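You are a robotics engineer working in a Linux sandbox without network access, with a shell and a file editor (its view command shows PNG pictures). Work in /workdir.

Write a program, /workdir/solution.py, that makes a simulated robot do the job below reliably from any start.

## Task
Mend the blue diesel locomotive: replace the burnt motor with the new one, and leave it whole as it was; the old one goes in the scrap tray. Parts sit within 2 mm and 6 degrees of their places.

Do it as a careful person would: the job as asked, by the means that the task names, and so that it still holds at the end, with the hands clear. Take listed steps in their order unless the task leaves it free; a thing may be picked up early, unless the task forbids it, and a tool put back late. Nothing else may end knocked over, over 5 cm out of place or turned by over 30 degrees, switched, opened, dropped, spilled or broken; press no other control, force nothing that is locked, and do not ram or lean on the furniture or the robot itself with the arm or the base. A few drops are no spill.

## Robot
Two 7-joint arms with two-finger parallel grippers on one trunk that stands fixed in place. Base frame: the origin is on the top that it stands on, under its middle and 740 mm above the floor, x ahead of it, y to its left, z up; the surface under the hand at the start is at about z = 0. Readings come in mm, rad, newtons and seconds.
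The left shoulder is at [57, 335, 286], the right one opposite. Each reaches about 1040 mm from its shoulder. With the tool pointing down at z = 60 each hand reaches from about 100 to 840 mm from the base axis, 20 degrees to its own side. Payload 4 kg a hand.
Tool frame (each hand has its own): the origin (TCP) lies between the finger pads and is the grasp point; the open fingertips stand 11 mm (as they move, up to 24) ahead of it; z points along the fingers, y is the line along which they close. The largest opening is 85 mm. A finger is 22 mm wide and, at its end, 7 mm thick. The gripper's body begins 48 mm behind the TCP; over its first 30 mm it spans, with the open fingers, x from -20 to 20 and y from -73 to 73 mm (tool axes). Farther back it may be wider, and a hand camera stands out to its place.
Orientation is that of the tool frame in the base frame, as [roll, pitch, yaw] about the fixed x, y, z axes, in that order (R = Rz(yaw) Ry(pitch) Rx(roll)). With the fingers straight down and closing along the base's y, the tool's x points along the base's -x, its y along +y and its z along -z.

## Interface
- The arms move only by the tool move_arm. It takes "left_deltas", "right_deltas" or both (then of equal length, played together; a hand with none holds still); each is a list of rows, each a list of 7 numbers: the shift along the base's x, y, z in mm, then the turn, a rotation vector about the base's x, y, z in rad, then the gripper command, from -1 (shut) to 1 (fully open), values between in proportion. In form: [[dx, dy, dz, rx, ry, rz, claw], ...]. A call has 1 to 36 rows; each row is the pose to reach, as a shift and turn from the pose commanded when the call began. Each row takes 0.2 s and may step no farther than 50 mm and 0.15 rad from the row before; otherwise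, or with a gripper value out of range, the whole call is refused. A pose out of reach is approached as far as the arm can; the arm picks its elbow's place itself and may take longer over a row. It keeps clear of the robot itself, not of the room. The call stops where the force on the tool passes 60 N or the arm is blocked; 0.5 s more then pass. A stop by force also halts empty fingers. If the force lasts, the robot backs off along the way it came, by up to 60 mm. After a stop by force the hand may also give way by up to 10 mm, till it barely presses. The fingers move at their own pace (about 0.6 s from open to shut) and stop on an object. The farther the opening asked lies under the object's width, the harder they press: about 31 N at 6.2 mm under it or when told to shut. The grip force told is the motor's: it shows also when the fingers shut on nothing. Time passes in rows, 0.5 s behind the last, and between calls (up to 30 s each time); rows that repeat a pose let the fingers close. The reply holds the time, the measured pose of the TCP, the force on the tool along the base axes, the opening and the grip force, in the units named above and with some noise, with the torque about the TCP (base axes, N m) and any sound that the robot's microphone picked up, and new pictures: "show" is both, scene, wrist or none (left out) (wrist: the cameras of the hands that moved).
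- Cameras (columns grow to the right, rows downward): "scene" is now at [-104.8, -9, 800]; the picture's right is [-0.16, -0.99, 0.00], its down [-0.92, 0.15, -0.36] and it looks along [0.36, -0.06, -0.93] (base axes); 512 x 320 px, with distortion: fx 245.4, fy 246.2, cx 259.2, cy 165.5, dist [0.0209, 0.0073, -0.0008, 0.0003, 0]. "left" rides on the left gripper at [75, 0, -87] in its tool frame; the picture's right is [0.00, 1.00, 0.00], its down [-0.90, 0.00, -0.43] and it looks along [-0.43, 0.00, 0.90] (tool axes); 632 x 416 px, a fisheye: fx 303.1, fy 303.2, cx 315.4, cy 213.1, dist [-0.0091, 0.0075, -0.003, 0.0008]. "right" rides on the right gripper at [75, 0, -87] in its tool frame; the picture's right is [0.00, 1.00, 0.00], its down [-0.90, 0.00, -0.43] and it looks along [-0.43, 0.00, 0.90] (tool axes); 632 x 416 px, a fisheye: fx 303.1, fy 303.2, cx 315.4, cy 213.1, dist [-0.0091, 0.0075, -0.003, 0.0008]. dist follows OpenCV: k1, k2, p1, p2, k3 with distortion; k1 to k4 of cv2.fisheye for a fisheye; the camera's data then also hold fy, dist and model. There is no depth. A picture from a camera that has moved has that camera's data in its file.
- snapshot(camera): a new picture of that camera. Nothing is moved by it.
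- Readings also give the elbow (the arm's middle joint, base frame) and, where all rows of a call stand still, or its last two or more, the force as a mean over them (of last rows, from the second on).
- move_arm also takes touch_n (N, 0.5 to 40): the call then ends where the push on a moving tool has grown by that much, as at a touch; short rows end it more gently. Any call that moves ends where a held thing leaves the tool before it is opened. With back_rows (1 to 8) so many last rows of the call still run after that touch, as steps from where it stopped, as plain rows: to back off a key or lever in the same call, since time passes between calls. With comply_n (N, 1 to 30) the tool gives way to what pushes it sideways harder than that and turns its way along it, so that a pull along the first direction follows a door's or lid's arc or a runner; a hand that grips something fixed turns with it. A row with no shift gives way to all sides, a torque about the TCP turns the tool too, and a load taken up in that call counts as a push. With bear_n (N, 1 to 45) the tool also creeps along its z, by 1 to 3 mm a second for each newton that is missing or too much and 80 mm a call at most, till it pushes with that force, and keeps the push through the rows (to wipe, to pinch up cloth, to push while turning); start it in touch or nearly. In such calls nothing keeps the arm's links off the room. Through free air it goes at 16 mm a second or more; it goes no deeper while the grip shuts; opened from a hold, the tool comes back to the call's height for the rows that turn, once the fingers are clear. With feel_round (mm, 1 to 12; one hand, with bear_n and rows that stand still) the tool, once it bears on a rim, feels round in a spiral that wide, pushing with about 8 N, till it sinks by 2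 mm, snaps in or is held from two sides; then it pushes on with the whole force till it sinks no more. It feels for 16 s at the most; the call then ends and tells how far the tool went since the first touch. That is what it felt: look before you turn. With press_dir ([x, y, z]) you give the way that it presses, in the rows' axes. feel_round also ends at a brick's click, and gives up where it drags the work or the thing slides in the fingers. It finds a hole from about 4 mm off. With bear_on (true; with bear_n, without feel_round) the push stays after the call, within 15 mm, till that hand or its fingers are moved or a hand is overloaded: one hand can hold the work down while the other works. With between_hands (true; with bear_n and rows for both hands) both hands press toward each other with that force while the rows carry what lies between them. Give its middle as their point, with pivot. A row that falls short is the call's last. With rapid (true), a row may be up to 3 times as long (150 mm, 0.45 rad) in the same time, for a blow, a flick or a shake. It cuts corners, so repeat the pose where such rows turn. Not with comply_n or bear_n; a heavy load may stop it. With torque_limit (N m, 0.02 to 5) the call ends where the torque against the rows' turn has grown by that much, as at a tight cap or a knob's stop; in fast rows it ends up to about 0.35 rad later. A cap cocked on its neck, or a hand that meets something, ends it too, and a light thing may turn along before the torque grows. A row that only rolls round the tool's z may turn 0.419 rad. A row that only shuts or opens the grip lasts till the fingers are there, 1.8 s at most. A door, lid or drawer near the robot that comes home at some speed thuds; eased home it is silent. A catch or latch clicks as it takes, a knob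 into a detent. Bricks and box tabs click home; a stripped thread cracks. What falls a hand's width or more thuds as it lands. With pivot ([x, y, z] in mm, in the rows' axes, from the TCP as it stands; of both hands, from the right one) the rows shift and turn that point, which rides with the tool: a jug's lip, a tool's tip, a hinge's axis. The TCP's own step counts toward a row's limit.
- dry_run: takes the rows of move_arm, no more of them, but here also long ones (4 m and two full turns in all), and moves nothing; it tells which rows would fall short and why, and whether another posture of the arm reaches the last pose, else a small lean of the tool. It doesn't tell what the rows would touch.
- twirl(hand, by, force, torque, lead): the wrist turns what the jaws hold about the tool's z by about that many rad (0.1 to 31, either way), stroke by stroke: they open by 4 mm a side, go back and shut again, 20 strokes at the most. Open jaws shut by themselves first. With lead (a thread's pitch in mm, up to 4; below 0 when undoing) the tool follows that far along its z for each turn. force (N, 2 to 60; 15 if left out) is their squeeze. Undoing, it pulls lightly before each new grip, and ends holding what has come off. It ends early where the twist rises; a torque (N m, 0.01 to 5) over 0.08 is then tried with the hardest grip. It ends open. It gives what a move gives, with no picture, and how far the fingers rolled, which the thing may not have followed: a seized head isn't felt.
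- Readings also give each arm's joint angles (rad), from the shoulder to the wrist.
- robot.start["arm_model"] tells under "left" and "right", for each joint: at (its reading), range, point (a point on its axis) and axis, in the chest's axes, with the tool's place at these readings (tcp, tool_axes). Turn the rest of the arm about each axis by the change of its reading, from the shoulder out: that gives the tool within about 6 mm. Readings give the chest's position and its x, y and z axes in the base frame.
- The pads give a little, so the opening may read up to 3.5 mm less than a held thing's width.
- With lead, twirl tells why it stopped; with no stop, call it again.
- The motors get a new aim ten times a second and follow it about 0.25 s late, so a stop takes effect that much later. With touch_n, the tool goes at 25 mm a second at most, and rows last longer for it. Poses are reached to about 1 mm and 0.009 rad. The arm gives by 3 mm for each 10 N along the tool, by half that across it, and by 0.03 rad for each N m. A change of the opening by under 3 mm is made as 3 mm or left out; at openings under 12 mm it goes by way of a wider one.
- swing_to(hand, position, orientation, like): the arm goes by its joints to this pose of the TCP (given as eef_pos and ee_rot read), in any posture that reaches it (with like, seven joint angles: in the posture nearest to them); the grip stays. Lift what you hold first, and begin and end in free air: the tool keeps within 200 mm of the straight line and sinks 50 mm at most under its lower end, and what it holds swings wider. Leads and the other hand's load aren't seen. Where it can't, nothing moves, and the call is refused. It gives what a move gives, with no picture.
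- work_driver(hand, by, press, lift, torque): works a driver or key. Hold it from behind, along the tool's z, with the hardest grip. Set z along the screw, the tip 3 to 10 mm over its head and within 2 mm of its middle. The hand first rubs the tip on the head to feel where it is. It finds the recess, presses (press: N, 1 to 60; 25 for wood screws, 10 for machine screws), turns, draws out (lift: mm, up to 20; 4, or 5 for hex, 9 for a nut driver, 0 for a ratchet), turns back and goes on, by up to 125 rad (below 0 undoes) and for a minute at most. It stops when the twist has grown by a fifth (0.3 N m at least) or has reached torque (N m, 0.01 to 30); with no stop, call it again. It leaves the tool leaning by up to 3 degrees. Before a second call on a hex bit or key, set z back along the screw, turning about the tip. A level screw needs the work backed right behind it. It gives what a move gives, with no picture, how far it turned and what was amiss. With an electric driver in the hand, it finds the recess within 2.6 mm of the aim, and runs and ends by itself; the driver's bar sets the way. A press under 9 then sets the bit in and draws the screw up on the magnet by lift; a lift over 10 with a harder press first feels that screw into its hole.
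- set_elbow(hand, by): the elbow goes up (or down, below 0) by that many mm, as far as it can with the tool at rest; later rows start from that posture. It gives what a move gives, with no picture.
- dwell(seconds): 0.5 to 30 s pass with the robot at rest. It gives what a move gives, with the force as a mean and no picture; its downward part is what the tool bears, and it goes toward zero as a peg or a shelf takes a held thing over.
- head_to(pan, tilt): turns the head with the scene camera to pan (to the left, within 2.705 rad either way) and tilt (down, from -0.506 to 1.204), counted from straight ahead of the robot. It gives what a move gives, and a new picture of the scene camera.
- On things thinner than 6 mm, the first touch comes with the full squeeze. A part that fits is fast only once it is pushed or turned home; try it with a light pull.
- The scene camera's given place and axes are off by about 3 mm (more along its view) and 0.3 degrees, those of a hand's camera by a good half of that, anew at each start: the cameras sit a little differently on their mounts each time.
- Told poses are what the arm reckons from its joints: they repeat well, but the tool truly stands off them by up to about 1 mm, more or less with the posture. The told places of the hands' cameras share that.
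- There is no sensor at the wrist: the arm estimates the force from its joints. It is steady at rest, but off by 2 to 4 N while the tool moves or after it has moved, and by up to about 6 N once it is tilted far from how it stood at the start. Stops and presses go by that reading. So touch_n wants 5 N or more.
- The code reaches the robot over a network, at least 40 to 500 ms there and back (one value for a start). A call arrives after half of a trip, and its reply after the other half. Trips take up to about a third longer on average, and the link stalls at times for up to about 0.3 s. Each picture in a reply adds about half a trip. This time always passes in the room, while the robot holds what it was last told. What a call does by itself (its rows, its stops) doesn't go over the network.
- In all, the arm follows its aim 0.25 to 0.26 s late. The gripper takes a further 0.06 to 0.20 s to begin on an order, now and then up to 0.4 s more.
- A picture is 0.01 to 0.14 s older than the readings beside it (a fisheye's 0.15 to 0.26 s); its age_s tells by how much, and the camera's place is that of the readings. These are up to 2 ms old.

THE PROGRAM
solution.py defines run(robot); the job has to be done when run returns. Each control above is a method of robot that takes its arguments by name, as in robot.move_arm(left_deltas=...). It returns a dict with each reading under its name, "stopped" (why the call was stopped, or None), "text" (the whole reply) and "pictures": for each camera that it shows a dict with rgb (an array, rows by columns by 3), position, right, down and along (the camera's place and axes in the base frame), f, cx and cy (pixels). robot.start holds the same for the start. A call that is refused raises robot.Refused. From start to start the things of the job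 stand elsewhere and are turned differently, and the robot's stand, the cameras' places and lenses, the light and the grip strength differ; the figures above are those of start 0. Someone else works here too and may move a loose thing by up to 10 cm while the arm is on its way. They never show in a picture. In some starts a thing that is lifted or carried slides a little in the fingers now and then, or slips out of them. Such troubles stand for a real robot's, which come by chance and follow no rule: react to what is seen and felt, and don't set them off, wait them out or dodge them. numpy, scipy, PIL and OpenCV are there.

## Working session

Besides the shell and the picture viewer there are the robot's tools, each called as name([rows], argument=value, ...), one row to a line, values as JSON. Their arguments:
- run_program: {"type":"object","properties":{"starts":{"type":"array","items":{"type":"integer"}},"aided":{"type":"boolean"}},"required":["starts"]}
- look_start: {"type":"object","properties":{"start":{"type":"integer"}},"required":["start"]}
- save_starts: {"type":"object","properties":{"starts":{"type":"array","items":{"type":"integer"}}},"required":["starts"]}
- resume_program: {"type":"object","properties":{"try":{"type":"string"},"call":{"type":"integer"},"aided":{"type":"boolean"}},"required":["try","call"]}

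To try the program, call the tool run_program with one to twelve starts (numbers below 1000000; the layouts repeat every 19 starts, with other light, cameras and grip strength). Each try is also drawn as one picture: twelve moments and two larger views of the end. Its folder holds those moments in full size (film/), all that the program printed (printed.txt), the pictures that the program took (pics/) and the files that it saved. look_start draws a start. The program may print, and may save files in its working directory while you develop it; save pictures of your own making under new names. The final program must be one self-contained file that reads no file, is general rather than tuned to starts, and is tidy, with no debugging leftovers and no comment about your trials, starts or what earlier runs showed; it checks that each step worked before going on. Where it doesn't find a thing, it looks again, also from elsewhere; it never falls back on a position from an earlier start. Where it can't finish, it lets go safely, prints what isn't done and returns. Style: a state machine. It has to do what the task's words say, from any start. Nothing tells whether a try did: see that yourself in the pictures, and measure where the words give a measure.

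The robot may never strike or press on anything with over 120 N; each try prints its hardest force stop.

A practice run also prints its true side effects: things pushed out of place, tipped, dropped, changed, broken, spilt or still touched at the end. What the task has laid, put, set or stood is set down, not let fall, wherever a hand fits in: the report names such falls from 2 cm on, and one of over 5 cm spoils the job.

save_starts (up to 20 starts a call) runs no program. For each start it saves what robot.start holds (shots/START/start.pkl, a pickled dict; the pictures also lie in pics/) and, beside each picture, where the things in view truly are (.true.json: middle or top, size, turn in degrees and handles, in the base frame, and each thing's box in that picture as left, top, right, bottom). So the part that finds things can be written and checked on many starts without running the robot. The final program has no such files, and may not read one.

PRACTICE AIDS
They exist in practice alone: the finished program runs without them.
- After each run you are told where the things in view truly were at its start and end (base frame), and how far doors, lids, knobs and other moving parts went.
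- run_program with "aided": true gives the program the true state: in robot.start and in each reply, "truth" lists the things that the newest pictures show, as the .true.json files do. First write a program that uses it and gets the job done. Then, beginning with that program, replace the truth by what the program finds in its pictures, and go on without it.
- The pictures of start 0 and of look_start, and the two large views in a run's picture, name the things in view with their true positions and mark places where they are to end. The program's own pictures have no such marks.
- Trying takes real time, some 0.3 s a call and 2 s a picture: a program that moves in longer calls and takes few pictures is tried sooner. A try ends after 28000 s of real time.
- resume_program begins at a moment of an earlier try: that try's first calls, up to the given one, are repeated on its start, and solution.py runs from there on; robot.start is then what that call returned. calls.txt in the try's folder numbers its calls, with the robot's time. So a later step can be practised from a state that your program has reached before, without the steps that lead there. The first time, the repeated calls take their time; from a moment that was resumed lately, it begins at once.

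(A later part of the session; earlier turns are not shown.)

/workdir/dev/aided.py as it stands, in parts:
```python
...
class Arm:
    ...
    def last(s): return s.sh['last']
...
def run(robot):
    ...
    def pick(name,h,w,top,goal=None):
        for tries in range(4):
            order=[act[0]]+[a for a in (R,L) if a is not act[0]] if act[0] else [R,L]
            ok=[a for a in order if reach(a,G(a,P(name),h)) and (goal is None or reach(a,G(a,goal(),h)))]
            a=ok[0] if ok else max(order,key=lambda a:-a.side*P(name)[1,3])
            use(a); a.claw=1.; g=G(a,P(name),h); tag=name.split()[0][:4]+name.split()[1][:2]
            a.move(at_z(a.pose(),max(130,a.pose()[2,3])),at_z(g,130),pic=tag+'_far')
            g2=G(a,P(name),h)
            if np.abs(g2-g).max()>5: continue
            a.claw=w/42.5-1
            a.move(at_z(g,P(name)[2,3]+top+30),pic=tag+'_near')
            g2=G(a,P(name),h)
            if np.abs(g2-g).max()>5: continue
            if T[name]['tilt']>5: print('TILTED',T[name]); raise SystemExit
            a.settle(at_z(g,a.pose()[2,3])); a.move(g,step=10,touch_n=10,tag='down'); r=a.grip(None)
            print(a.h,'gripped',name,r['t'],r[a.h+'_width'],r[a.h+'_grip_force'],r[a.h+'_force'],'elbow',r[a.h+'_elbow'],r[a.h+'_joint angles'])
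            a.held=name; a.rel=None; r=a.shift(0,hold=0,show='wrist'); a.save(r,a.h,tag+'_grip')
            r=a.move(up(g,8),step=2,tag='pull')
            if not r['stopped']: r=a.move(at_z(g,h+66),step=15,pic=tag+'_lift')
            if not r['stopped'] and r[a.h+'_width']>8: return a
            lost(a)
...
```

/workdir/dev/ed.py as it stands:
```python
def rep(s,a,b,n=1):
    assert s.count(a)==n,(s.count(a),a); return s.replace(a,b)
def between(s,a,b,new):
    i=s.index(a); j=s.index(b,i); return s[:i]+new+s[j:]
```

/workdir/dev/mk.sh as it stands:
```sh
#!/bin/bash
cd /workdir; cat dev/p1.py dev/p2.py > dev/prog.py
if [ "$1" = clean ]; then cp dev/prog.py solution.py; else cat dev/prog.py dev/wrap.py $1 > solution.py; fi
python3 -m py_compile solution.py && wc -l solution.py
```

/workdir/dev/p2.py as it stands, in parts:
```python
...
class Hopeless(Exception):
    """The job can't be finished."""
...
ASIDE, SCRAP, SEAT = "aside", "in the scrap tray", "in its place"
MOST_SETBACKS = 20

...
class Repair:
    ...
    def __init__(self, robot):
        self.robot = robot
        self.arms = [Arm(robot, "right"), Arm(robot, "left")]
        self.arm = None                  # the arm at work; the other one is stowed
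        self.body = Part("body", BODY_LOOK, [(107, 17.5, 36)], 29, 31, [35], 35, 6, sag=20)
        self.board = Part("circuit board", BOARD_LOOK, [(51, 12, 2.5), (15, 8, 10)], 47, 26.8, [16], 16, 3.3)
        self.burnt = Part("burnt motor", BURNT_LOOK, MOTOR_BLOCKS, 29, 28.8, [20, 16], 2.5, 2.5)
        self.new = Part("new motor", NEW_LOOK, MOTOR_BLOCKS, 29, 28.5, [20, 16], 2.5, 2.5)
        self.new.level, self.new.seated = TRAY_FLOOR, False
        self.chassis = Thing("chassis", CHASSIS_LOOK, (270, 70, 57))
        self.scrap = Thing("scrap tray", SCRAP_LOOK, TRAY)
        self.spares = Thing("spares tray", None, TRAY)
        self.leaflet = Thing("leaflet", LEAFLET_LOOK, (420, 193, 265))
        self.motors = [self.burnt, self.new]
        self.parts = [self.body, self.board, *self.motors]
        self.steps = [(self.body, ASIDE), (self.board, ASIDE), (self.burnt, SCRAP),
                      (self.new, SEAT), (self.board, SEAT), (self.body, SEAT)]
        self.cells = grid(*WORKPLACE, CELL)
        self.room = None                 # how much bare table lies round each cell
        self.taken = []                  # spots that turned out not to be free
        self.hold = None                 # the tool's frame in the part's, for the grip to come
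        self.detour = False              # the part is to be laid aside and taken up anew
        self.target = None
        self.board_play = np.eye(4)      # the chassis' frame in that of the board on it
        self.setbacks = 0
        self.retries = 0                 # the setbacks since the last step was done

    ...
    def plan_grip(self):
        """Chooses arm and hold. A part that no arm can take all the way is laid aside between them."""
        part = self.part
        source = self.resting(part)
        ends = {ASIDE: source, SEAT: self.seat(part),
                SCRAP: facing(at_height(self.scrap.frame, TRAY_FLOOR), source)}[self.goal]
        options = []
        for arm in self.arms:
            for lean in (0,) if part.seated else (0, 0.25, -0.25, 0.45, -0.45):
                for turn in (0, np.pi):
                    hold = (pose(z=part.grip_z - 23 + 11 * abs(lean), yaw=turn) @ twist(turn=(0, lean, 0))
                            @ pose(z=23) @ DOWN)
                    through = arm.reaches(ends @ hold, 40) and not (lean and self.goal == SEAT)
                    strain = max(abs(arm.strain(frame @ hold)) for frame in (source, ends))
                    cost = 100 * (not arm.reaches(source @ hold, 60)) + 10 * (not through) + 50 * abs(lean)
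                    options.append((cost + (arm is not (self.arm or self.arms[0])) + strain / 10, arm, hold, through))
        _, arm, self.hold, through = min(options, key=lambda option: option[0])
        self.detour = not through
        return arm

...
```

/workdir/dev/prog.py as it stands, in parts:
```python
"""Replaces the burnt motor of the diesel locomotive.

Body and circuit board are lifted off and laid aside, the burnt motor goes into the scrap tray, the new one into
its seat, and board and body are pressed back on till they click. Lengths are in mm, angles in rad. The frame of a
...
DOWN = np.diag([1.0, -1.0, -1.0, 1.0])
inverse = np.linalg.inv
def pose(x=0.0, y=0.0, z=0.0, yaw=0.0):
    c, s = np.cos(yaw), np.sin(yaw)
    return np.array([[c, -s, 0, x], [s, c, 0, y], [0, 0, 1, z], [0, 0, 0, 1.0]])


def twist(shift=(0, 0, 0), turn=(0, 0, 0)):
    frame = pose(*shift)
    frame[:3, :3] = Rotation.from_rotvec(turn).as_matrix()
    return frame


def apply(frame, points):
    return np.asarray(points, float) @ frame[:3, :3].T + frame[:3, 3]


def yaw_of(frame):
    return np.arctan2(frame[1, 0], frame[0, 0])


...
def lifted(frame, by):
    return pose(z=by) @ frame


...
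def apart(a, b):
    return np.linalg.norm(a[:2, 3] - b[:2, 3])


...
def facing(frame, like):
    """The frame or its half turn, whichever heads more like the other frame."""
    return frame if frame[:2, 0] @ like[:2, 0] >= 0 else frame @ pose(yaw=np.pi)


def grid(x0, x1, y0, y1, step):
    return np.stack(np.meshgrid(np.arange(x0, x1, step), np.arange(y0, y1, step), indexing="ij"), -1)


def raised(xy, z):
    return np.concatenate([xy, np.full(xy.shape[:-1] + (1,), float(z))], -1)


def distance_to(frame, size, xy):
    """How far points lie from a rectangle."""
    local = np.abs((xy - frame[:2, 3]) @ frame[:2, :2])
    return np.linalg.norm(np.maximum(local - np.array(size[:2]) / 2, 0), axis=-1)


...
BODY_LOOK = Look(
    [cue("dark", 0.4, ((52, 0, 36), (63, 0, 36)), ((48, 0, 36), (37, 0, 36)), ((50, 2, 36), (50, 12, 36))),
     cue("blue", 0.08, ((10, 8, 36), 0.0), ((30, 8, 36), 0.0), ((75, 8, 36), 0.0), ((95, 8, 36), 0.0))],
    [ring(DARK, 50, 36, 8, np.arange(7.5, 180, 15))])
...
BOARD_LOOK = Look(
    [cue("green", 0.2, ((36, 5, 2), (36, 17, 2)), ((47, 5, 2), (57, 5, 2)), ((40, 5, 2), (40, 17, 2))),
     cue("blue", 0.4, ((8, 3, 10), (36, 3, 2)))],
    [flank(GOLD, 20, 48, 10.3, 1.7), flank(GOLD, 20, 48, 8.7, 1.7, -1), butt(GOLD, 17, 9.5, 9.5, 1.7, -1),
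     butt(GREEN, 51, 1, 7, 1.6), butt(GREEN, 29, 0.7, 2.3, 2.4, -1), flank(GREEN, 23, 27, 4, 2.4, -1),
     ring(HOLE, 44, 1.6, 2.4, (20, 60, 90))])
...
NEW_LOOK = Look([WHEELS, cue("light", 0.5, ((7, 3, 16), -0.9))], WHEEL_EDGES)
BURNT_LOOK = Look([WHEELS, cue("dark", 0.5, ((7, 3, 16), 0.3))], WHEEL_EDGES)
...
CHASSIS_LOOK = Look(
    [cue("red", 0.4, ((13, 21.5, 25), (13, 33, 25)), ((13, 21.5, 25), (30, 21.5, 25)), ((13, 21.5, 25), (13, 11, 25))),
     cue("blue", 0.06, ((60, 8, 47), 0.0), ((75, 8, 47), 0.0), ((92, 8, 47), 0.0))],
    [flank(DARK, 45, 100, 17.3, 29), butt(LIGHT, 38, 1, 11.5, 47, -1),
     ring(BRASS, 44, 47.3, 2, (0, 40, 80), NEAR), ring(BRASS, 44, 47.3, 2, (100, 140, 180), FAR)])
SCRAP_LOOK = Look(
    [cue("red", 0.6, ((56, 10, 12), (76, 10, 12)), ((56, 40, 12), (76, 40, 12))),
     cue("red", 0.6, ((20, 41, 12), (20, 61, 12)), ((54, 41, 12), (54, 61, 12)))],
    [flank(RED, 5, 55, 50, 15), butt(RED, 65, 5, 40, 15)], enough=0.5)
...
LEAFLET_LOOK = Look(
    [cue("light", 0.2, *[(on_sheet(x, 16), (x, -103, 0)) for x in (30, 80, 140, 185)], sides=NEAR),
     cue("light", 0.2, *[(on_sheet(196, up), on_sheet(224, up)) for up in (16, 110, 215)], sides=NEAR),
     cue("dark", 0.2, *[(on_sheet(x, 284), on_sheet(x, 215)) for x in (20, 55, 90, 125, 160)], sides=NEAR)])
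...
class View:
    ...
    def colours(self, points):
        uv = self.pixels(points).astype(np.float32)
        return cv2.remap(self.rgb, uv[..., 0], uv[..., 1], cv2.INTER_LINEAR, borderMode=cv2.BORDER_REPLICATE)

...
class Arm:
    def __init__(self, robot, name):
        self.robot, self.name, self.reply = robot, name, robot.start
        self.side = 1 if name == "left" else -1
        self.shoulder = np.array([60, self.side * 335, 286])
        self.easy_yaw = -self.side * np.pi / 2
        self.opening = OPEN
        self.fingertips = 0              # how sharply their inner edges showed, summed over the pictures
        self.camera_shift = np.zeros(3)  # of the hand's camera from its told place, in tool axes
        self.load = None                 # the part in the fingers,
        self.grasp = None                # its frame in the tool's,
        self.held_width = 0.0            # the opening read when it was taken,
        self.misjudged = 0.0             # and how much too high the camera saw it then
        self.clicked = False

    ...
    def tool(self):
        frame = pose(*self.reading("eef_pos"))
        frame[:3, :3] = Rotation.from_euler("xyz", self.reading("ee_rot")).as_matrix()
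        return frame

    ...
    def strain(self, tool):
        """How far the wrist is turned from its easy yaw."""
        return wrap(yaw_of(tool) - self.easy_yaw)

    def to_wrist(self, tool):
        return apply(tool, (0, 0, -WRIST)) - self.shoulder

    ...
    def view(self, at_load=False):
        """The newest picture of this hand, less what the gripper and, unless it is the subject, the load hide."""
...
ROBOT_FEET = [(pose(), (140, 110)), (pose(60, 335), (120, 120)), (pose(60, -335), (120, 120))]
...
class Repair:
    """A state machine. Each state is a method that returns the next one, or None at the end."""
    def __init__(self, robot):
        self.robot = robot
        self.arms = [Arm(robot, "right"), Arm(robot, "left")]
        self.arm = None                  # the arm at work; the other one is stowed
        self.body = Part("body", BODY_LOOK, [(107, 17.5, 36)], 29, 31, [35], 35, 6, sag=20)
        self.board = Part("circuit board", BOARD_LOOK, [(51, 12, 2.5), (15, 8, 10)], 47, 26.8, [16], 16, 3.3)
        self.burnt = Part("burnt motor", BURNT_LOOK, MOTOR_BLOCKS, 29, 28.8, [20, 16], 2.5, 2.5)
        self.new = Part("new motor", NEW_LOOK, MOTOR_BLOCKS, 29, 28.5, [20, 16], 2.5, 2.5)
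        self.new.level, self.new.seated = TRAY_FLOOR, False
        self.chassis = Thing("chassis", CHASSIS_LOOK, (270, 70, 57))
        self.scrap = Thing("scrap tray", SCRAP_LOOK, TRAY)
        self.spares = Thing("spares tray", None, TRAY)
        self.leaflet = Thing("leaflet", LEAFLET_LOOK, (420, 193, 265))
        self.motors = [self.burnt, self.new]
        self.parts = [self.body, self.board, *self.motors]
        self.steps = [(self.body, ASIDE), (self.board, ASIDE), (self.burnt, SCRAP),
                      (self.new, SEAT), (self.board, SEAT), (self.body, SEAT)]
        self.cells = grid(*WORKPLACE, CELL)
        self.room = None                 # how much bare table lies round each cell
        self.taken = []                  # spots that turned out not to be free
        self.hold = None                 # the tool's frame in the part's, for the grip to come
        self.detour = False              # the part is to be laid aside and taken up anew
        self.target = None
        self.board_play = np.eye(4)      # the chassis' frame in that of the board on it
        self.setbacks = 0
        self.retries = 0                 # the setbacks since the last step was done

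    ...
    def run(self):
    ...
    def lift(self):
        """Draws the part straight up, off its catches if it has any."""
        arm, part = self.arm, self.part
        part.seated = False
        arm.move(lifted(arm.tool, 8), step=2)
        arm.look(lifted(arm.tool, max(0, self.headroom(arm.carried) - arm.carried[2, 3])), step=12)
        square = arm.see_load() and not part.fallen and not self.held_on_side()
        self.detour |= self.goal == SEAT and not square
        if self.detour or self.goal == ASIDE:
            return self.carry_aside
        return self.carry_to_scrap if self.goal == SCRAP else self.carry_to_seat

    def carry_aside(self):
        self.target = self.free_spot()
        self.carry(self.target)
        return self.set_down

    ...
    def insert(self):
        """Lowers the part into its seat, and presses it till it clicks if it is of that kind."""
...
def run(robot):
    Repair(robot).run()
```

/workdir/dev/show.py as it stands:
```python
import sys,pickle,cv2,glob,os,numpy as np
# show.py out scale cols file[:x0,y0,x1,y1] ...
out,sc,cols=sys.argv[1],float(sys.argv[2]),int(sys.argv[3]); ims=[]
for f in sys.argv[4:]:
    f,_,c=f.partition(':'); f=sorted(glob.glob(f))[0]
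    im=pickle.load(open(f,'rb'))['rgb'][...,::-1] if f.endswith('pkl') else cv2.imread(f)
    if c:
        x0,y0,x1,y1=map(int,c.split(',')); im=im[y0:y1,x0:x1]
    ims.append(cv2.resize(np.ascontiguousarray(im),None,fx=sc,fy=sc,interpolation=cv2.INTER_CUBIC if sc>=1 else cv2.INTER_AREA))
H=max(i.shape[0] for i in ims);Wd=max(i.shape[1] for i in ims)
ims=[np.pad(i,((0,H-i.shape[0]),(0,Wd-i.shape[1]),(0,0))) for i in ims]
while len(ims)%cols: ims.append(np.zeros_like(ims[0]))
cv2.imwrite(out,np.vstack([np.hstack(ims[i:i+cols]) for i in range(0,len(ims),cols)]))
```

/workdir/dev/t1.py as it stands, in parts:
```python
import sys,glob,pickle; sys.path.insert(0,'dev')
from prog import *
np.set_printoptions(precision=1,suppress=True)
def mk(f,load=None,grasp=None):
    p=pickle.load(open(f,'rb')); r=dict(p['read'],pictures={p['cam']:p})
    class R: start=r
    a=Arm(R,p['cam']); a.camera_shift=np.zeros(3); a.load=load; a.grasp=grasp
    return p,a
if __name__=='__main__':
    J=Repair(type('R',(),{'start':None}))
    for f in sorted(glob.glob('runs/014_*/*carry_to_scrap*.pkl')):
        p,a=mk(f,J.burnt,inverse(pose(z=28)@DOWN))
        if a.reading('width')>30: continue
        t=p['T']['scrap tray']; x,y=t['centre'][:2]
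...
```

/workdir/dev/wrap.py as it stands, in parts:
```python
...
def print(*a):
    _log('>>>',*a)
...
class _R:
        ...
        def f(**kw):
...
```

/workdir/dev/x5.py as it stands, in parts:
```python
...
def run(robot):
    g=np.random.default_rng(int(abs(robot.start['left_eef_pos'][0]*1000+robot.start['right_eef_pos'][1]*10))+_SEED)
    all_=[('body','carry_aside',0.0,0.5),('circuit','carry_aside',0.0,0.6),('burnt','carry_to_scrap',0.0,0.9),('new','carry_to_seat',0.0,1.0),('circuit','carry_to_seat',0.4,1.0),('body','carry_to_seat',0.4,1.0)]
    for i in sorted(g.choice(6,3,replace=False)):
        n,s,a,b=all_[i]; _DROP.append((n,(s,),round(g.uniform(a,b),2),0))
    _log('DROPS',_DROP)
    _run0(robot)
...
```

```bash
cd /workdir && cat > dev/mock.py <<'E'
"""kinematic mock: runs the real state machine on random layouts, checks reach and clearances"""
import sys,pickle; sys.path.insert(0,'dev')
import prog; from prog import *
np.set_printoptions(precision=0,suppress=True,linewidth=200)
SZ=[(270,70),(130,100),(130,100),(420,193)]
def P(a): return pose(a[0],a[1],0,np.radians(a[2]))
def rim(F,s): 
    t=np.linspace(-.5,.5,21); o=np.ones(21)*.5
    return apply(F,np.c_[np.r_[t,t,o,-o]*s[0],np.r_[o,-o,t,t]*s[1],np.zeros(84)])[:,:2]
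def gaps(L): return np.array([min(distance_to(P(L[i]),SZ[i],rim(P(L[j]),SZ[j])).min(),distance_to(P(L[j]),SZ[j],rim(P(L[i]),SZ[i])).min()) for i,j in((0,1),(0,2),(0,3),(1,3),(2,3))]+[min(distance_to(f,s,rim(P(L[i]),SZ[i])).min() for f,s in ROBOT_FEET) for i in range(3)])
KNOWN=pickle.load(open('dev/layouts.pkl','rb')); MIN=np.min([gaps(L) for L in KNOWN.values()],0)
def layout(g):
    while True:
        s=[g.uniform(140,365),g.uniform(-70,120),-90+np.clip(g.normal(0,28),-58,58)]
        L=[s,[g.uniform(205,370),s[1]-g.uniform(230,318),g.uniform(-112,-65)],[g.uniform(205,370),s[1]+g.uniform(212,300),g.uniform(-112,-62)],[g.uniform(410,575),s[1]+g.uniform(-106,106),g.uniform(-108,-74)]]
        if (gaps(L)>=0.8*MIN).all(): return L
def box(lo,hi,n=(3,3,2)): return np.stack(np.meshgrid(*[np.linspace(a,b,k) for a,b,k in zip(lo,hi,n)]),-1).reshape(-1,3)
class W: pass
class Refused(Exception): pass
class Bot:
    Refused=Refused
    def __init__(s,L,g,move):
        s.g=g; s.L=L; s.move=move; c=P(L[0])
        s.F={'body':lifted(c,29),'circuit board':lifted(c,47),'burnt motor':lifted(c,29),'new motor':lifted(P(L[1]),4),'chassis':c,'scrap tray':P(L[2]),'leaflet':P(L[3])}
        s.tool={'left':pose(480,256,270,np.pi)@DOWN,'right':pose(495,-225,243,np.pi)@DOWN}; s.w={'left':85.,'right':85.}
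        s.held=None; s.t=0; s.notes={}; s.f=0; s.start=s.reply(); s.heldt=0
    def reply(s,**k):
        r={'stopped':None,'pictures':{c:c for c in('left','right','scene')},**k}
        for n,T in s.tool.items():
            r.update({n+'_eef_pos':T[:3,3].copy(),n+'_ee_rot':Rotation.from_matrix(T[:3,:3]).as_euler('xyz'),n+'_width':s.w[n],n+'_grip_force':30*bool(s.held and s.held[0]==n),n+'_force':[0,0,s.f]})
        return r
    def head_to(s,**k): return s.reply()
    def swing_to(s,hand,position,orientation,like):
        s.tool[hand]=pose(*position); s.tool[hand][:3,:3]=Rotation.from_euler('xyz',orientation).as_matrix(); s.t+=3; return s.reply()
    def support(s,p,F):
        if apart(F,s.F['chassis'])<4: return p.seat_z
        return 4 if min(apart(F,P(s.L[1])),apart(F,P(s.L[2])))<30 else 0
    def note(s,k,v):
        if v<s.notes.get(k,(1e9,))[0]: s.notes[k]=(round(v),s.state,s.J.part.name[:5] if s.J.steps else '')
    def clear(s,n,T):
        h=s.w[n]/2; pts={'hand':apply(T,np.vstack([box((-11,h,-20),(11,h+9,22)),box((-11,-h-9,-20),(11,-h,22)),box((-20,-h-31,-48),(20,h+31,-20)),box((55,-20,-105),(95,20,-70)),box((-40,-40,-300),(40,40,-80),(3,3,4))]))}
        if s.held:
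            p=s.held[1]; pts['load']=apply(s.F[p.name],box((-p.size[0]/2,-p.size[1]/2,0),(p.size[0]/2,p.size[1]/2,p.size[2]),(13,2,2)))
        def d(F,size,z,q): return np.hypot(distance_to(F,size,q[:,:2]),np.maximum(q[:,2]-z,0)).min()
        for k,q in pts.items():
            l=apply(inverse(s.F['leaflet']),q); s.note(k+'-leaflet',np.hypot(np.maximum(abs(l[:,0])-210,0),np.maximum((-89-l[:,1])*.866+l[:,2]*.5,0)).min())
            if k=='load':
                s.note(k+'-feet',min(d(f,z,300,q) for f,z in ROBOT_FEET))
                if s.state.startswith('carry'):
                    s.note('load-chassis',d(s.F['chassis'],(210,35),36 if apart(T,s.F['chassis'])<60 and 'motor' in p.name else 52,q))
            for o in s.J.parts:
                if o is not s.J.part if s.J.steps else 0:
                    if apart(s.F[o.name],s.F['chassis'])>4: s.note(k+'-parked',d(s.F[o.name],o.size,s.F[o.name][2,3]+o.size[2],q))
            if s.state in('set_down','carry_aside') and apart(T,s.F['chassis'])>40:
                s.note(k+'-stand/trays',min(d(P(s.L[i]),SZ[i],z,q) for i,z in((0,25),(1,16),(2,16))))
    def move_arm(s,show=None,touch_n=None,bear_n=None,**k):
        (key,rows),=k.items(); n=key.split('_')[0]; T0=s.tool[n].copy(); out={}; s.t+=0.9+0.3*bool(show); last=np.zeros(6)
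        assert len(rows)<=36
        for r in rows:
            r=np.array(r); assert np.linalg.norm(r[:3]-last[:3])<=50 and (Rotation.from_rotvec(r[3:6])*Rotation.from_rotvec(last[3:6]).inv()).magnitude()<=0.15; last=r
            T=twist(T0[:3,3]+r[:3],r[3:6]); T[:3,:3]=T[:3,:3]@T0[:3,:3]; s.t+=0.2; s.heldt+=0.2*bool(s.held)
            arm=[a for a in s.J.arms if a.name==n][0]; R=np.linalg.norm(arm.to_wrist(T))
            s.note('near',R-233); s.note('far',742-R); s.note('strain',170-np.degrees(abs(arm.strain(T))) if T[2,3]<200 else 99)
            if R<233 or R>742: break
            o=(r[6]+1)/2*85
            if s.held and s.held[0]==n:
                p=s.held[1]
                if o>p.widths[0]: s.held=None
                else:
                    F=T@s.held[2]; z=s.support(p,F)
                    if F[2,3]<z-0.3:
                        T=lifted(T,z-F[2,3]); out['stopped']='touch' if touch_n else None
                        if not touch_n: out['heard']='snap'
                    s.F[p.name]=T@s.held[2]
            elif s.J.steps:
                p=s.J.part; G=inverse(T)@s.F[p.name]
                if o<p.widths[0] and apart(T,s.F[p.name])<14 and G[2,3]<p.size[2]+24: s.held=(n,p,G)
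            s.w[n]=s.held[1].widths[0] if s.held and s.held[0]==n else o
            s.tool[n]=T; s.clear(n,T)
            if out.get('stopped'): break
        if s.move and s.state=='grip' and s.J.part.name==s.move and not s.J.part.seated and not s.held and show:
            p=s.J.part; s.move=None
            for _ in range(200):
                a,d=s.g.uniform(0,6.3),s.g.uniform(40,100); F=pose(d*np.cos(a),d*np.sin(a))@s.F[p.name]; q=rim(F,p.size)
                if min([distance_to(P(l),z,q).min() for l,z in zip(s.L,SZ)]+[distance_to(f,z,q).min() for f,z in ROBOT_FEET]+[distance_to(s.F[o.name],o.size,q).min() for o in s.J.parts if o is not p])>12 and F[0,3]>60: s.F[p.name]=F; break
        return s.reply(**out)
NAME={id(BODY_LOOK):'body',id(BOARD_LOOK):'circuit board',id(NEW_LOOK):'new motor',id(BURNT_LOOK):'burnt motor',id(CHASSIS_LOOK):'chassis',id(SCRAP_LOOK):'scrap tray',id(LEAFLET_LOOK):'leaflet'}
class V(prog.View):
    def __init__(s,*a): pass
    def search(s,look,z,area,step,allowed=None):
        F=W.b.F[NAME[id(look)]]; ok=area[0]<F[0,3]<area[1] and area[2]<F[1,3]<area[3] and abs(F[2,3]-z)<8
        return float(ok),facing(F,pose(yaw=-np.pi/2))
    def fit(s,look,guess,doubt=None):
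        F=facing(W.b.F[NAME[id(look)]],guess); return (0.9,F) if apart(F,guess)<12 else (0.1,guess)
    def bare_room(s,cells,step):
        return np.min([distance_to(P(l),z,cells) for l,z in zip(W.b.L,SZ)]+[np.minimum(470-abs(cells[...,1]),cells[...,0]-60).clip(0)+20],0)
prog.View=V; Arm.gauge_camera=lambda s:None
said=[]; prog.print=lambda x:said.append(x)
for _n in 'survey find grip lift carry_aside carry_to_scrap carry_to_seat set_down insert press leave_seated check recover finish give_up'.split():
    def _w(f=getattr(Repair,_n),n=_n):
        def g(s): W.b.state=n; return f(s)
        return g
    setattr(Repair,_n,_w())
LIM={'near':5,'far':5,'strain':0,'hand-leaflet':6,'load-leaflet':6,'load-feet':4,'load-chassis':5,'hand-parked':3,'load-parked':5,'hand-stand/trays':3,'load-stand/trays':5}
def one(k):
    g=np.random.default_rng(k); L=KNOWN[k] if k<19 else layout(g); said.clear()
    b=W.b=Bot(L,g,[None,'circuit board','body'][k%3] if k>=19 else None); b.J=Repair(b); b.J.run()
    bad={k:v for k,v in b.notes.items() if v[0]<LIM[k]}; msg=[x for x in said if not x.startswith('The ') and 'clearly' not in x]
    return k,L,bad,msg,b.t,b.heldt
if __name__=='__main__':
    from multiprocessing import Pool
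    R=Pool().map(one,range(int(sys.argv[1]),int(sys.argv[2])))
    for k,L,bad,msg,t,h in R:
        if bad or msg: print(k,np.array(L).round().astype(int).tolist() if len(sys.argv)>3 else '',bad,msg[:2],msg[-1:] if len(msg)>2 else '')
    print('gaps',MIN,'time',np.mean([r[4] for r in R]).round(),'held',np.mean([r[5] for r in R]).round(1))
E
nproc; time python3 dev/mock.py 0 79 2>&1 | cut -c1-260 | tail -50
```

```text
2
Still running in the background as job /tmp/bash_jobs.1000/47afbe216db5 (pid 5056).
```

```bash
kill -- -$(cat /tmp/bash_jobs.1000/47afbe216db5/pid); cd /workdir; OMP_NUM_THREADS=1 OPENBLAS_NUM_THREADS=1 timeout 100 python3 - <<'E'
import sys,time; sys.path.insert(0,'dev')
import cProfile,pstats
from mock import *
print(MIN)
cProfile.run('print(one(0)[2:])','/tmp/pr'); pstats.Stats('/tmp/pr').sort_stats('cumtime').print_stats(8)
t=time.time(); layout(np.random.default_rng(20)); print(time.time()-t)
E
```

```text
[41. 18. 19. 22. 30.  0. 33. 24.]
({'hand-stand/trays': (0, 'set_down', 'burnt'), 'load-stand/trays': (0, 'set_down', 'burnt')}, [], 184.59999999999934, 45.2000000000001)
Fri Dec 25 05:24:34 2026    /tmp/pr

         524499 function calls (524413 primitive calls) in 0.541 seconds

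   Ordered by: cumulative time
   List reduced from 278 to 8 due to restriction <8>

   ncalls  tottime  percall  cumtime  percall filename:lineno(function)
        1    0.000    0.000    0.541    0.541 {built-in method builtins.exec}
        1    0.000    0.000    0.541    0.541 <string>:1(<module>)
        1    0.000    0.000    0.541    0.541 /workdir/dev/mock.py:105(one)
        1    0.000    0.000    0.540    0.540 /workdir/dev/prog.py:596(run)
       43    0.000    0.000    0.540    0.013 /workdir/dev/mock.py:101(g)
       68    0.012    0.000    0.310    0.005 /workdir/dev/prog.py:418(move)
       84    0.001    0.000    0.282    0.003 /workdir/dev/prog.py:403(send)
       84    0.016    0.000    0.281    0.003 /workdir/dev/mock.py:56(move_arm)


0.001188039779663086
```

```bash
cd /workdir && python3 - <<'E'
s=open('dev/mock.py').read()
s=s.replace("if s.state in('set_down','carry_aside') and apart(T,s.F['chassis'])>40:","if s.state in('set_down','carry_aside') and apart(T,s.F['chassis'])>40 and apart(T,s.F['scrap tray'])>30:")
s=s.replace("    from multiprocessing import Pool\n    R=Pool().map(one,range(int(sys.argv[1]),int(sys.argv[2])))","    R=[one(k) for k in range(int(sys.argv[1]),int(sys.argv[2]))]")
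s=s.replace("        assert len(rows)<=36","        assert len(rows)<=36\n        if s.t>1500: raise TimeoutError")
s=s.replace("b.J=Repair(b); b.J.run()","b.J=Repair(b)\n    try: b.J.run()\n    except TimeoutError: said.append('ENDLESS '+b.state+' '+b.J.part.name)")
open('dev/mock.py','w').write(s)
E
export OMP_NUM_THREADS=1 OPENBLAS_NUM_THREADS=1; time timeout 300 python3 dev/mock.py 0 79 2>&1 | cut -c1-260 | tail -50
```

```text
5  {'hand-leaflet': (0, 'survey', 'body')} [] 
8  {'hand-leaflet': (0, 'survey', 'body')} [] 
10  {'hand-leaflet': (0, 'survey', 'body')} [] 
12  {'hand-leaflet': (0, 'survey', 'body')} [] 
13  {'hand-leaflet': (0, 'survey', 'body')} [] 
20  {'hand-leaflet': (2, 'survey', 'body')} [] 
22  {'hand-leaflet': (0, 'survey', 'body')} [] 
23  {'hand-leaflet': (0, 'survey', 'body')} [] 
25  {'hand-leaflet': (0, 'survey', 'body')} [] 
26  {} ['ENDLESS lift burnt motor'] 
33  {'hand-leaflet': (0, 'survey', 'body')} [] 
47  {} ['ENDLESS grip burnt motor'] 
50  {'hand-leaflet': (0, 'survey', 'body')} [] 
53  {} ['ENDLESS find burnt motor'] 
59  {} ['ENDLESS find burnt motor'] 
63  {} ['ENDLESS grip burnt motor'] 
65  {'hand-leaflet': (0, 'survey', 'body')} [] 
70  {'hand-leaflet': (0, 'survey', 'body')} [] 
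75  {'load-feet': (0, 'grip', 'body')} [] 
gaps [41. 18. 19. 22. 30.  0. 33. 24.] time 285.0 held 67.6
real	1m17.253s
user	1m17.207s
sys	0m0.036s
```

```bash
cd /workdir && sed -i "s/        if v<s.notes.get(k,(1e9,))\[0\]:/        if s.state!='survey' and v<s.notes.get(k,(1e9,))[0]:/" dev/mock.py; export OMP_NUM_THREADS=1 OPENBLAS_NUM_THREADS=1; python3 - <<'E'
import sys; sys.path.insert(0,'dev')
from mock import *
pg=Repair.plan_grip
def f(s):
    a=pg(s)
    if s.part is s.burnt and W.b.t<190: print('   ',a.name,s.part.frame[:2,3],np.degrees(yaw_of(s.part.frame)).round(),'lean',np.degrees(np.arcsin(s.hold[0,2])).round(),s.detour)
    return a
Repair.plan_grip=f
for k in (26,47,53,59,63): r=one(k); print(k,np.array(r[1]).tolist().__repr__()[:0],np.array(r[1]).ravel())
r=one(75); print(np.array(r[1]).ravel())
E
```

```text
    right [193.  71.] -86.0 lean 0.0 True
    right [333. 248.] -106.0 lean 0.0 True
    right [333. 248.] -106.0 lean 0.0 True
    right [333. 248.] -106.0 lean 0.0 True
    right [333. 248.] -106.0 lean 0.0 True
    right [333. 248.] -106.0 lean 0.0 True
26  [ 193.   71.  -86.  285. -209.  -68.  303.  370.  -81.  494.   18.  -91.]
    right [310. 111.] -109.0 lean 0.0 True
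    right [181. -96.] -109.0 lean 0.0 True
    right [181. -96.] -109.0 lean 0.0 True
    right [181. -96.] -109.0 lean 0.0 True
    right [181. -96.] -109.0 lean 0.0 True
    right [181. -96.] -109.0 lean 0.0 True
47  [ 310.  111. -109.  324. -183.  -79.  296.  349.  -91.  559.  216.  -79.]
    right [340.  83.] -89.0 lean 0.0 True
    right [341. 288.] -89.0 lean 0.0 True
    right [341. 288.] -89.0 lean 0.0 True
    right [341. 288.] -89.0 lean 0.0 True
    right [341. 288.] -89.0 lean 0.0 True
    right [341. 288.] -89.0 lean 0.0 True
53  [ 340.   83.  -89.  352. -235.  -95.  223.  375.  -88.  572.  133. -106.]
    right [272.  87.] -36.0 lean 0.0 True
    right [ 405. -192.] -36.0 lean 0.0 True
    right [ 405. -192.] -36.0 lean 0.0 True
    right [ 405. -192.] -36.0 lean 0.0 True
    right [ 405. -192.] -36.0 lean 0.0 True
    right [ 405. -192.] -36.0 lean 0.0 True
59  [ 272.   87.  -36.  267. -159. -104.  206.  385. -107.  564.   71.  -84.]
    right [266. 119.] -136.0 lean 0.0 True
    right [157. -88.] -136.0 lean 0.0 True
    right [157. -88.] -136.0 lean 0.0 True
    right [157. -88.] -136.0 lean 0.0 True
    right [157. -88.] -136.0 lean 0.0 True
    right [157. -88.] -136.0 lean 0.0 True
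63  [ 266.  119. -136.  288. -129. -104.  266.  356.  -91.  573.  117.  -91.]
    right [145. -44.] -45.0 lean 0.0 False
[ 145.  -44.  -45.  369. -346.  -72.  271.  227.  -70.  572. -107.  -96.]
```

```bash
cd /workdir && cat > dev/e23.py <<'E'
import sys; sys.path.insert(0,'dev')
from ed import *
s=open('dev/p2.py').read()
s=rep(s,"10 * (not through) + 50 * abs(lean)","10 * (not through) + 15 * abs(lean)")
s=rep(s,"MOST_SETBACKS = 20","MOST_SETBACKS, MOST_DETOURS = 20, 12")
s=rep(s,"        self.setbacks = 0\n","        self.setbacks = self.detours = 0\n")
s=rep(s,'''            self.detour = False
            return self.topple''','''            self.detour, self.detours = False, self.detours + 1
            if self.detours > MOST_DETOURS:
                raise Hopeless(f"the {part.name} can't be put {self.goal}")
            return self.topple''')
open('dev/p2.py','w').write(s)
E
python3 dev/e23.py; dev/mk.sh; sed -i "s/if k=='load':/if k=='load' and s.state not in('grip','lift','insert','press','leave_seated'):/" dev/mock.py; export OMP_NUM_THREADS=1 OPENBLAS_NUM_THREADS=1; (timeout 500 python3 dev/mock.py 0 400 > /tmp/m1.txt 2>&1 &  timeout 500 python3 dev/mock.py 400 800 > /tmp/m2.txt 2>&1; wait); cat /tmp/m1.txt /tmp/m2.txt | cut -c1-220 | head -60
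```

```text
1220 solution.py
50  {'hand-leaflet': (3, 'find', 'new m')} [] 
75  {'load-feet': (0, 'carry_aside', 'body')} [] 
119  {'load-feet': (0, 'carry_to_seat', 'body')} [] 
143  {'load-feet': (0, 'carry_to_seat', 'body')} [] 
147  {'hand-leaflet': (4, 'find', 'new m')} [] 
199  {'hand-leaflet': (0, 'find', 'new m')} [] 
208  {'load-feet': (2, 'carry_aside', 'body')} [] 
239  {'load-feet': (0, 'carry_aside', 'body')} [] 
244  {'load-feet': (0, 'carry_aside', 'body')} [] 
269  {'load-feet': (0, 'carry_to_seat', 'body')} [] 
283  {'hand-leaflet': (0, 'find', 'new m')} [] 
295  {'load-feet': (0, 'carry_aside', 'body')} [] 
309  {'load-feet': (1, 'carry_aside', 'body')} [] 
352  {'load-feet': (0, 'carry_aside', 'body')} [] 
gaps [41. 18. 19. 22. 30.  0. 33. 24.] time 206.0 held 49.0
423  {'load-stand/trays': (3, 'carry_aside', 'burnt')} [] 
448  {'load-leaflet': (5, 'carry_to_seat', 'circu')} [] 
454  {'hand-leaflet': (5, 'set_down', 'circu'), 'load-leaflet': (0, 'carry_to_seat', 'circu')} [] 
464  {'load-feet': (3, 'carry_aside', 'body')} [] 
468  {'load-stand/trays': (3, 'carry_aside', 'burnt')} [] 
476  {'load-feet': (3, 'carry_aside', 'body')} [] 
498  {'load-feet': (0, 'carry_aside', 'body')} [] 
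504  {'load-feet': (0, 'carry_aside', 'body')} [] 
514  {'load-feet': (0, 'carry_aside', 'body')} [] 
523  {'load-feet': (0, 'carry_aside', 'body')} [] 
526  {'load-leaflet': (0, 'carry_to_seat', 'circu')} [] 
547  {'hand-leaflet': (0, 'set_down', 'circu'), 'load-leaflet': (0, 'carry_to_seat', 'circu')} [] 
559  {'load-stand/trays': (3, 'carry_aside', 'burnt')} [] 
582  {'load-leaflet': (3, 'carry_to_scrap', 'burnt')} [] 
597  {'load-leaflet': (2, 'carry_to_seat', 'body')} [] 
614  {'load-feet': (0, 'carry_aside', 'body')} [] 
631  {'hand-leaflet': (0, 'set_down', 'new m'), 'load-leaflet': (0, 'carry_to_seat', 'new m')} [] 
633  {'load-feet': (0, 'carry_aside', 'body')} [] 
637  {'load-stand/trays': (4, 'carry_aside', 'burnt')} [] 
641  {} ["Stopping: the burnt motor can't be put in the scrap tray.", 'Not done: burnt motor in the scrap tray; new motor in its place; circuit board in its place; body in its place.'] 
642  {'hand-leaflet': (0, 'find', 'new m')} [] 
648  {'near': (-17, 'carry_aside', 'new m')} ['Setback: the left hand fell short of its aim.', 'Setback: the left hand fell short of its aim.'] ['Not done: new motor in its place; circuit board in its place; body in its 
650  {'load-feet': (1, 'carry_aside', 'body')} [] 
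675  {'hand-leaflet': (0, 'find', 'new m')} [] 
698  {'load-feet': (0, 'carry_aside', 'body')} [] 
792  {'hand-leaflet': (0, 'find', 'new m'), 'load-leaflet': (5, 'carry_to_scrap', 'burnt')} [] 
gaps [41. 18. 19. 22. 30.  0. 33. 24.] time 207.0 held 49.1
```

```bash
cd /workdir && export OMP_NUM_THREADS=1 OPENBLAS_NUM_THREADS=1; python3 - <<'E'
import sys; sys.path.insert(0,'dev')
from mock import *
pg=Repair.plan_grip
def f(s):
    a=pg(s)
    if s.part in s.motors and W.b.t<200: print('   ',s.part.name,a.name,s.part.frame[:2,3],np.degrees(yaw_of(s.part.frame)).round(),'lean',np.degrees(np.arcsin(s.hold[0,2])).round(),s.detour)
    return a
Repair.plan_grip=f
for k in (641,648): r=one(k); print(k,np.array(r[1]).ravel(),W.b.J.target[:2,3],W.b.tool['left'][:3,3])
Repair.plan_grip=pg
for k in (199,283,642,119,239,454,631): print(k,np.array(one(k)[1]).ravel())
E
python3 dev/show.py /tmp/a.png 1.5 2 'runs/021_start51/01_*' 'runs/021_start50/01_*'
```

```text
    burnt motor right [156. 101.] -92.0 lean 0.0 True
    burnt motor right [ 205. -104.] -92.0 lean 0.0 True
    burnt motor right [ 205. -104.] -92.0 lean 0.0 True
    burnt motor right [ 205. -104.] -92.0 lean 0.0 True
    burnt motor right [ 205. -104.] -92.0 lean 0.0 True
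    burnt motor right [ 205. -104.] -92.0 lean 0.0 True
    burnt motor right [ 205. -104.] -92.0 lean 0.0 True
641 [ 156.  101.  -92.  322. -137. -110.  229.  388.  -75.  538.  125. -107.] [ 205. -104.] [230. 620. 250.]
    burnt motor right [329. -47.] -132.0 lean 0.0 False
    new motor left [ 231. -357.] -66.0 lean 14.0 True
648 [ 329.  -47. -132.  231. -357.  -66.  270.  175.  -70.  573.   -2.  -83.] [157.  88.] [230. 620. 250.]
199 [ 177.  114. -137.  241. -202.  -95.  362.  356. -106.  454.   48.  -80.]
283 [ 156.  107. -101.  344. -151. -108.  310.  386. -110.  456.  202. -106.]
642 [ 170.  101.  -88.  289. -176.  -92.  354.  364. -104.  440.   25.  -74.]
119 [ 184.   58. -129.  265. -184. -104.  244.  354.  -85.  424.   90. -107.]
239 [ 143.  -24.  -38.  273. -332. -100.  263.  194.  -65.  511.   47. -106.]
454 [ 165.   24.  -97.  229. -223. -104.  322.  253. -111.  456.  -56. -103.]
631 [ 263.  -45. -112.  282. -362. -109.  248.  240.  -63.  477.  -48. -104.]
```

View /tmp/a.png

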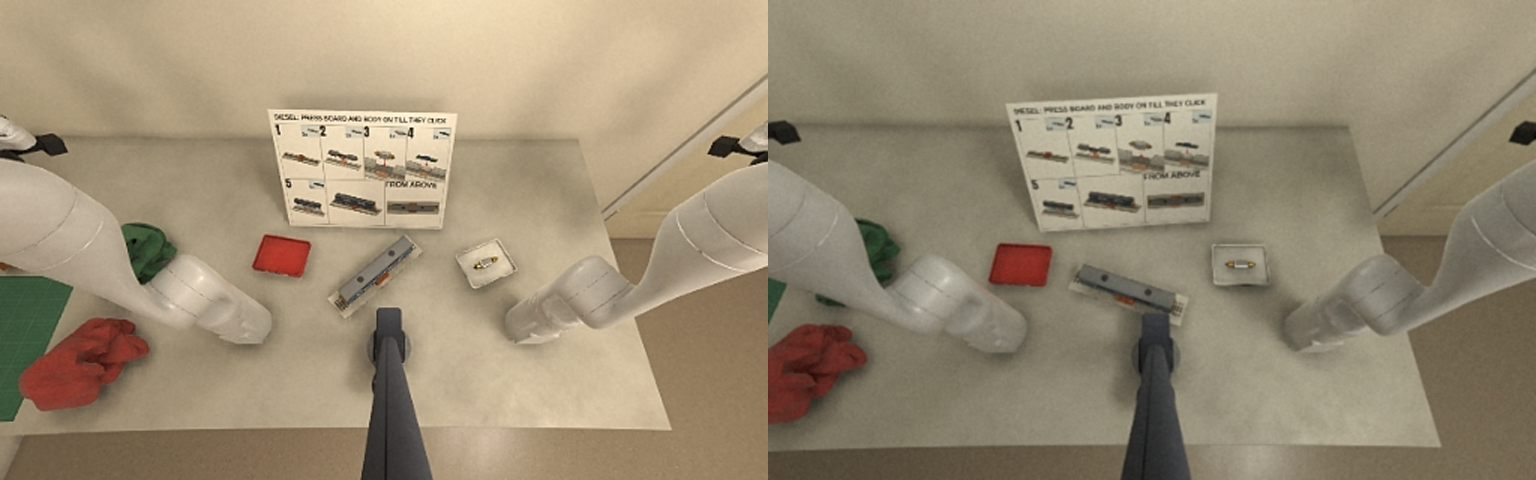

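```bash
cd /workdir && python3 - <<'E'
import sys; sys.path.insert(0,'dev')
from t1 import *
out=[]
for f,area in [('runs/020_start8/12_*',(-120,140,-130,130)),('runs/021_start60/3[23]_find*',(-120,140,-130,130)),('runs/021_start50/18_*',(-60,200,-465,-205)),('runs/021_start50/17_*',(-60,200,205,465))]:
    f=sorted(glob.glob(f))[0]; p,a=mk(f); v=a.view(); print(f,a.tool[:3,3])
    g=grid(*area,0.7); im=np.clip(v.colours(raised(g,0))*170,0,255).astype(np.uint8)[...,::-1].copy()
    for x in range(-100,200,20):
        i=int((x-area[0])/.7); cv2.line(im,(0,i),(8,i),(0,0,255)); cv2.putText(im,str(x),(10,i+4),0,.35,(0,0,255))
    for y in range(-460,461,40):
        j=int((y-area[2])/.7); cv2.line(im,(j,0),(j,8),(0,0,255)); cv2.putText(im,str(y),(j-12,20),0,.35,(0,0,255))
    out.append(im)
cv2.imwrite('/tmp/a.png',np.hstack(out))
E
```

```text
runs/020_start8/12_find_circuit.pkl [180.8 -73.8 129.4]
runs/021_start60/33_find_circuit.pkl [125.7 167.6 129.9]
runs/021_start50/18_find_new.pkl [260.3  49.2 239.3]
runs/021_start50/17_check_burnt.pkl [213.8 323.2 105.3]
```

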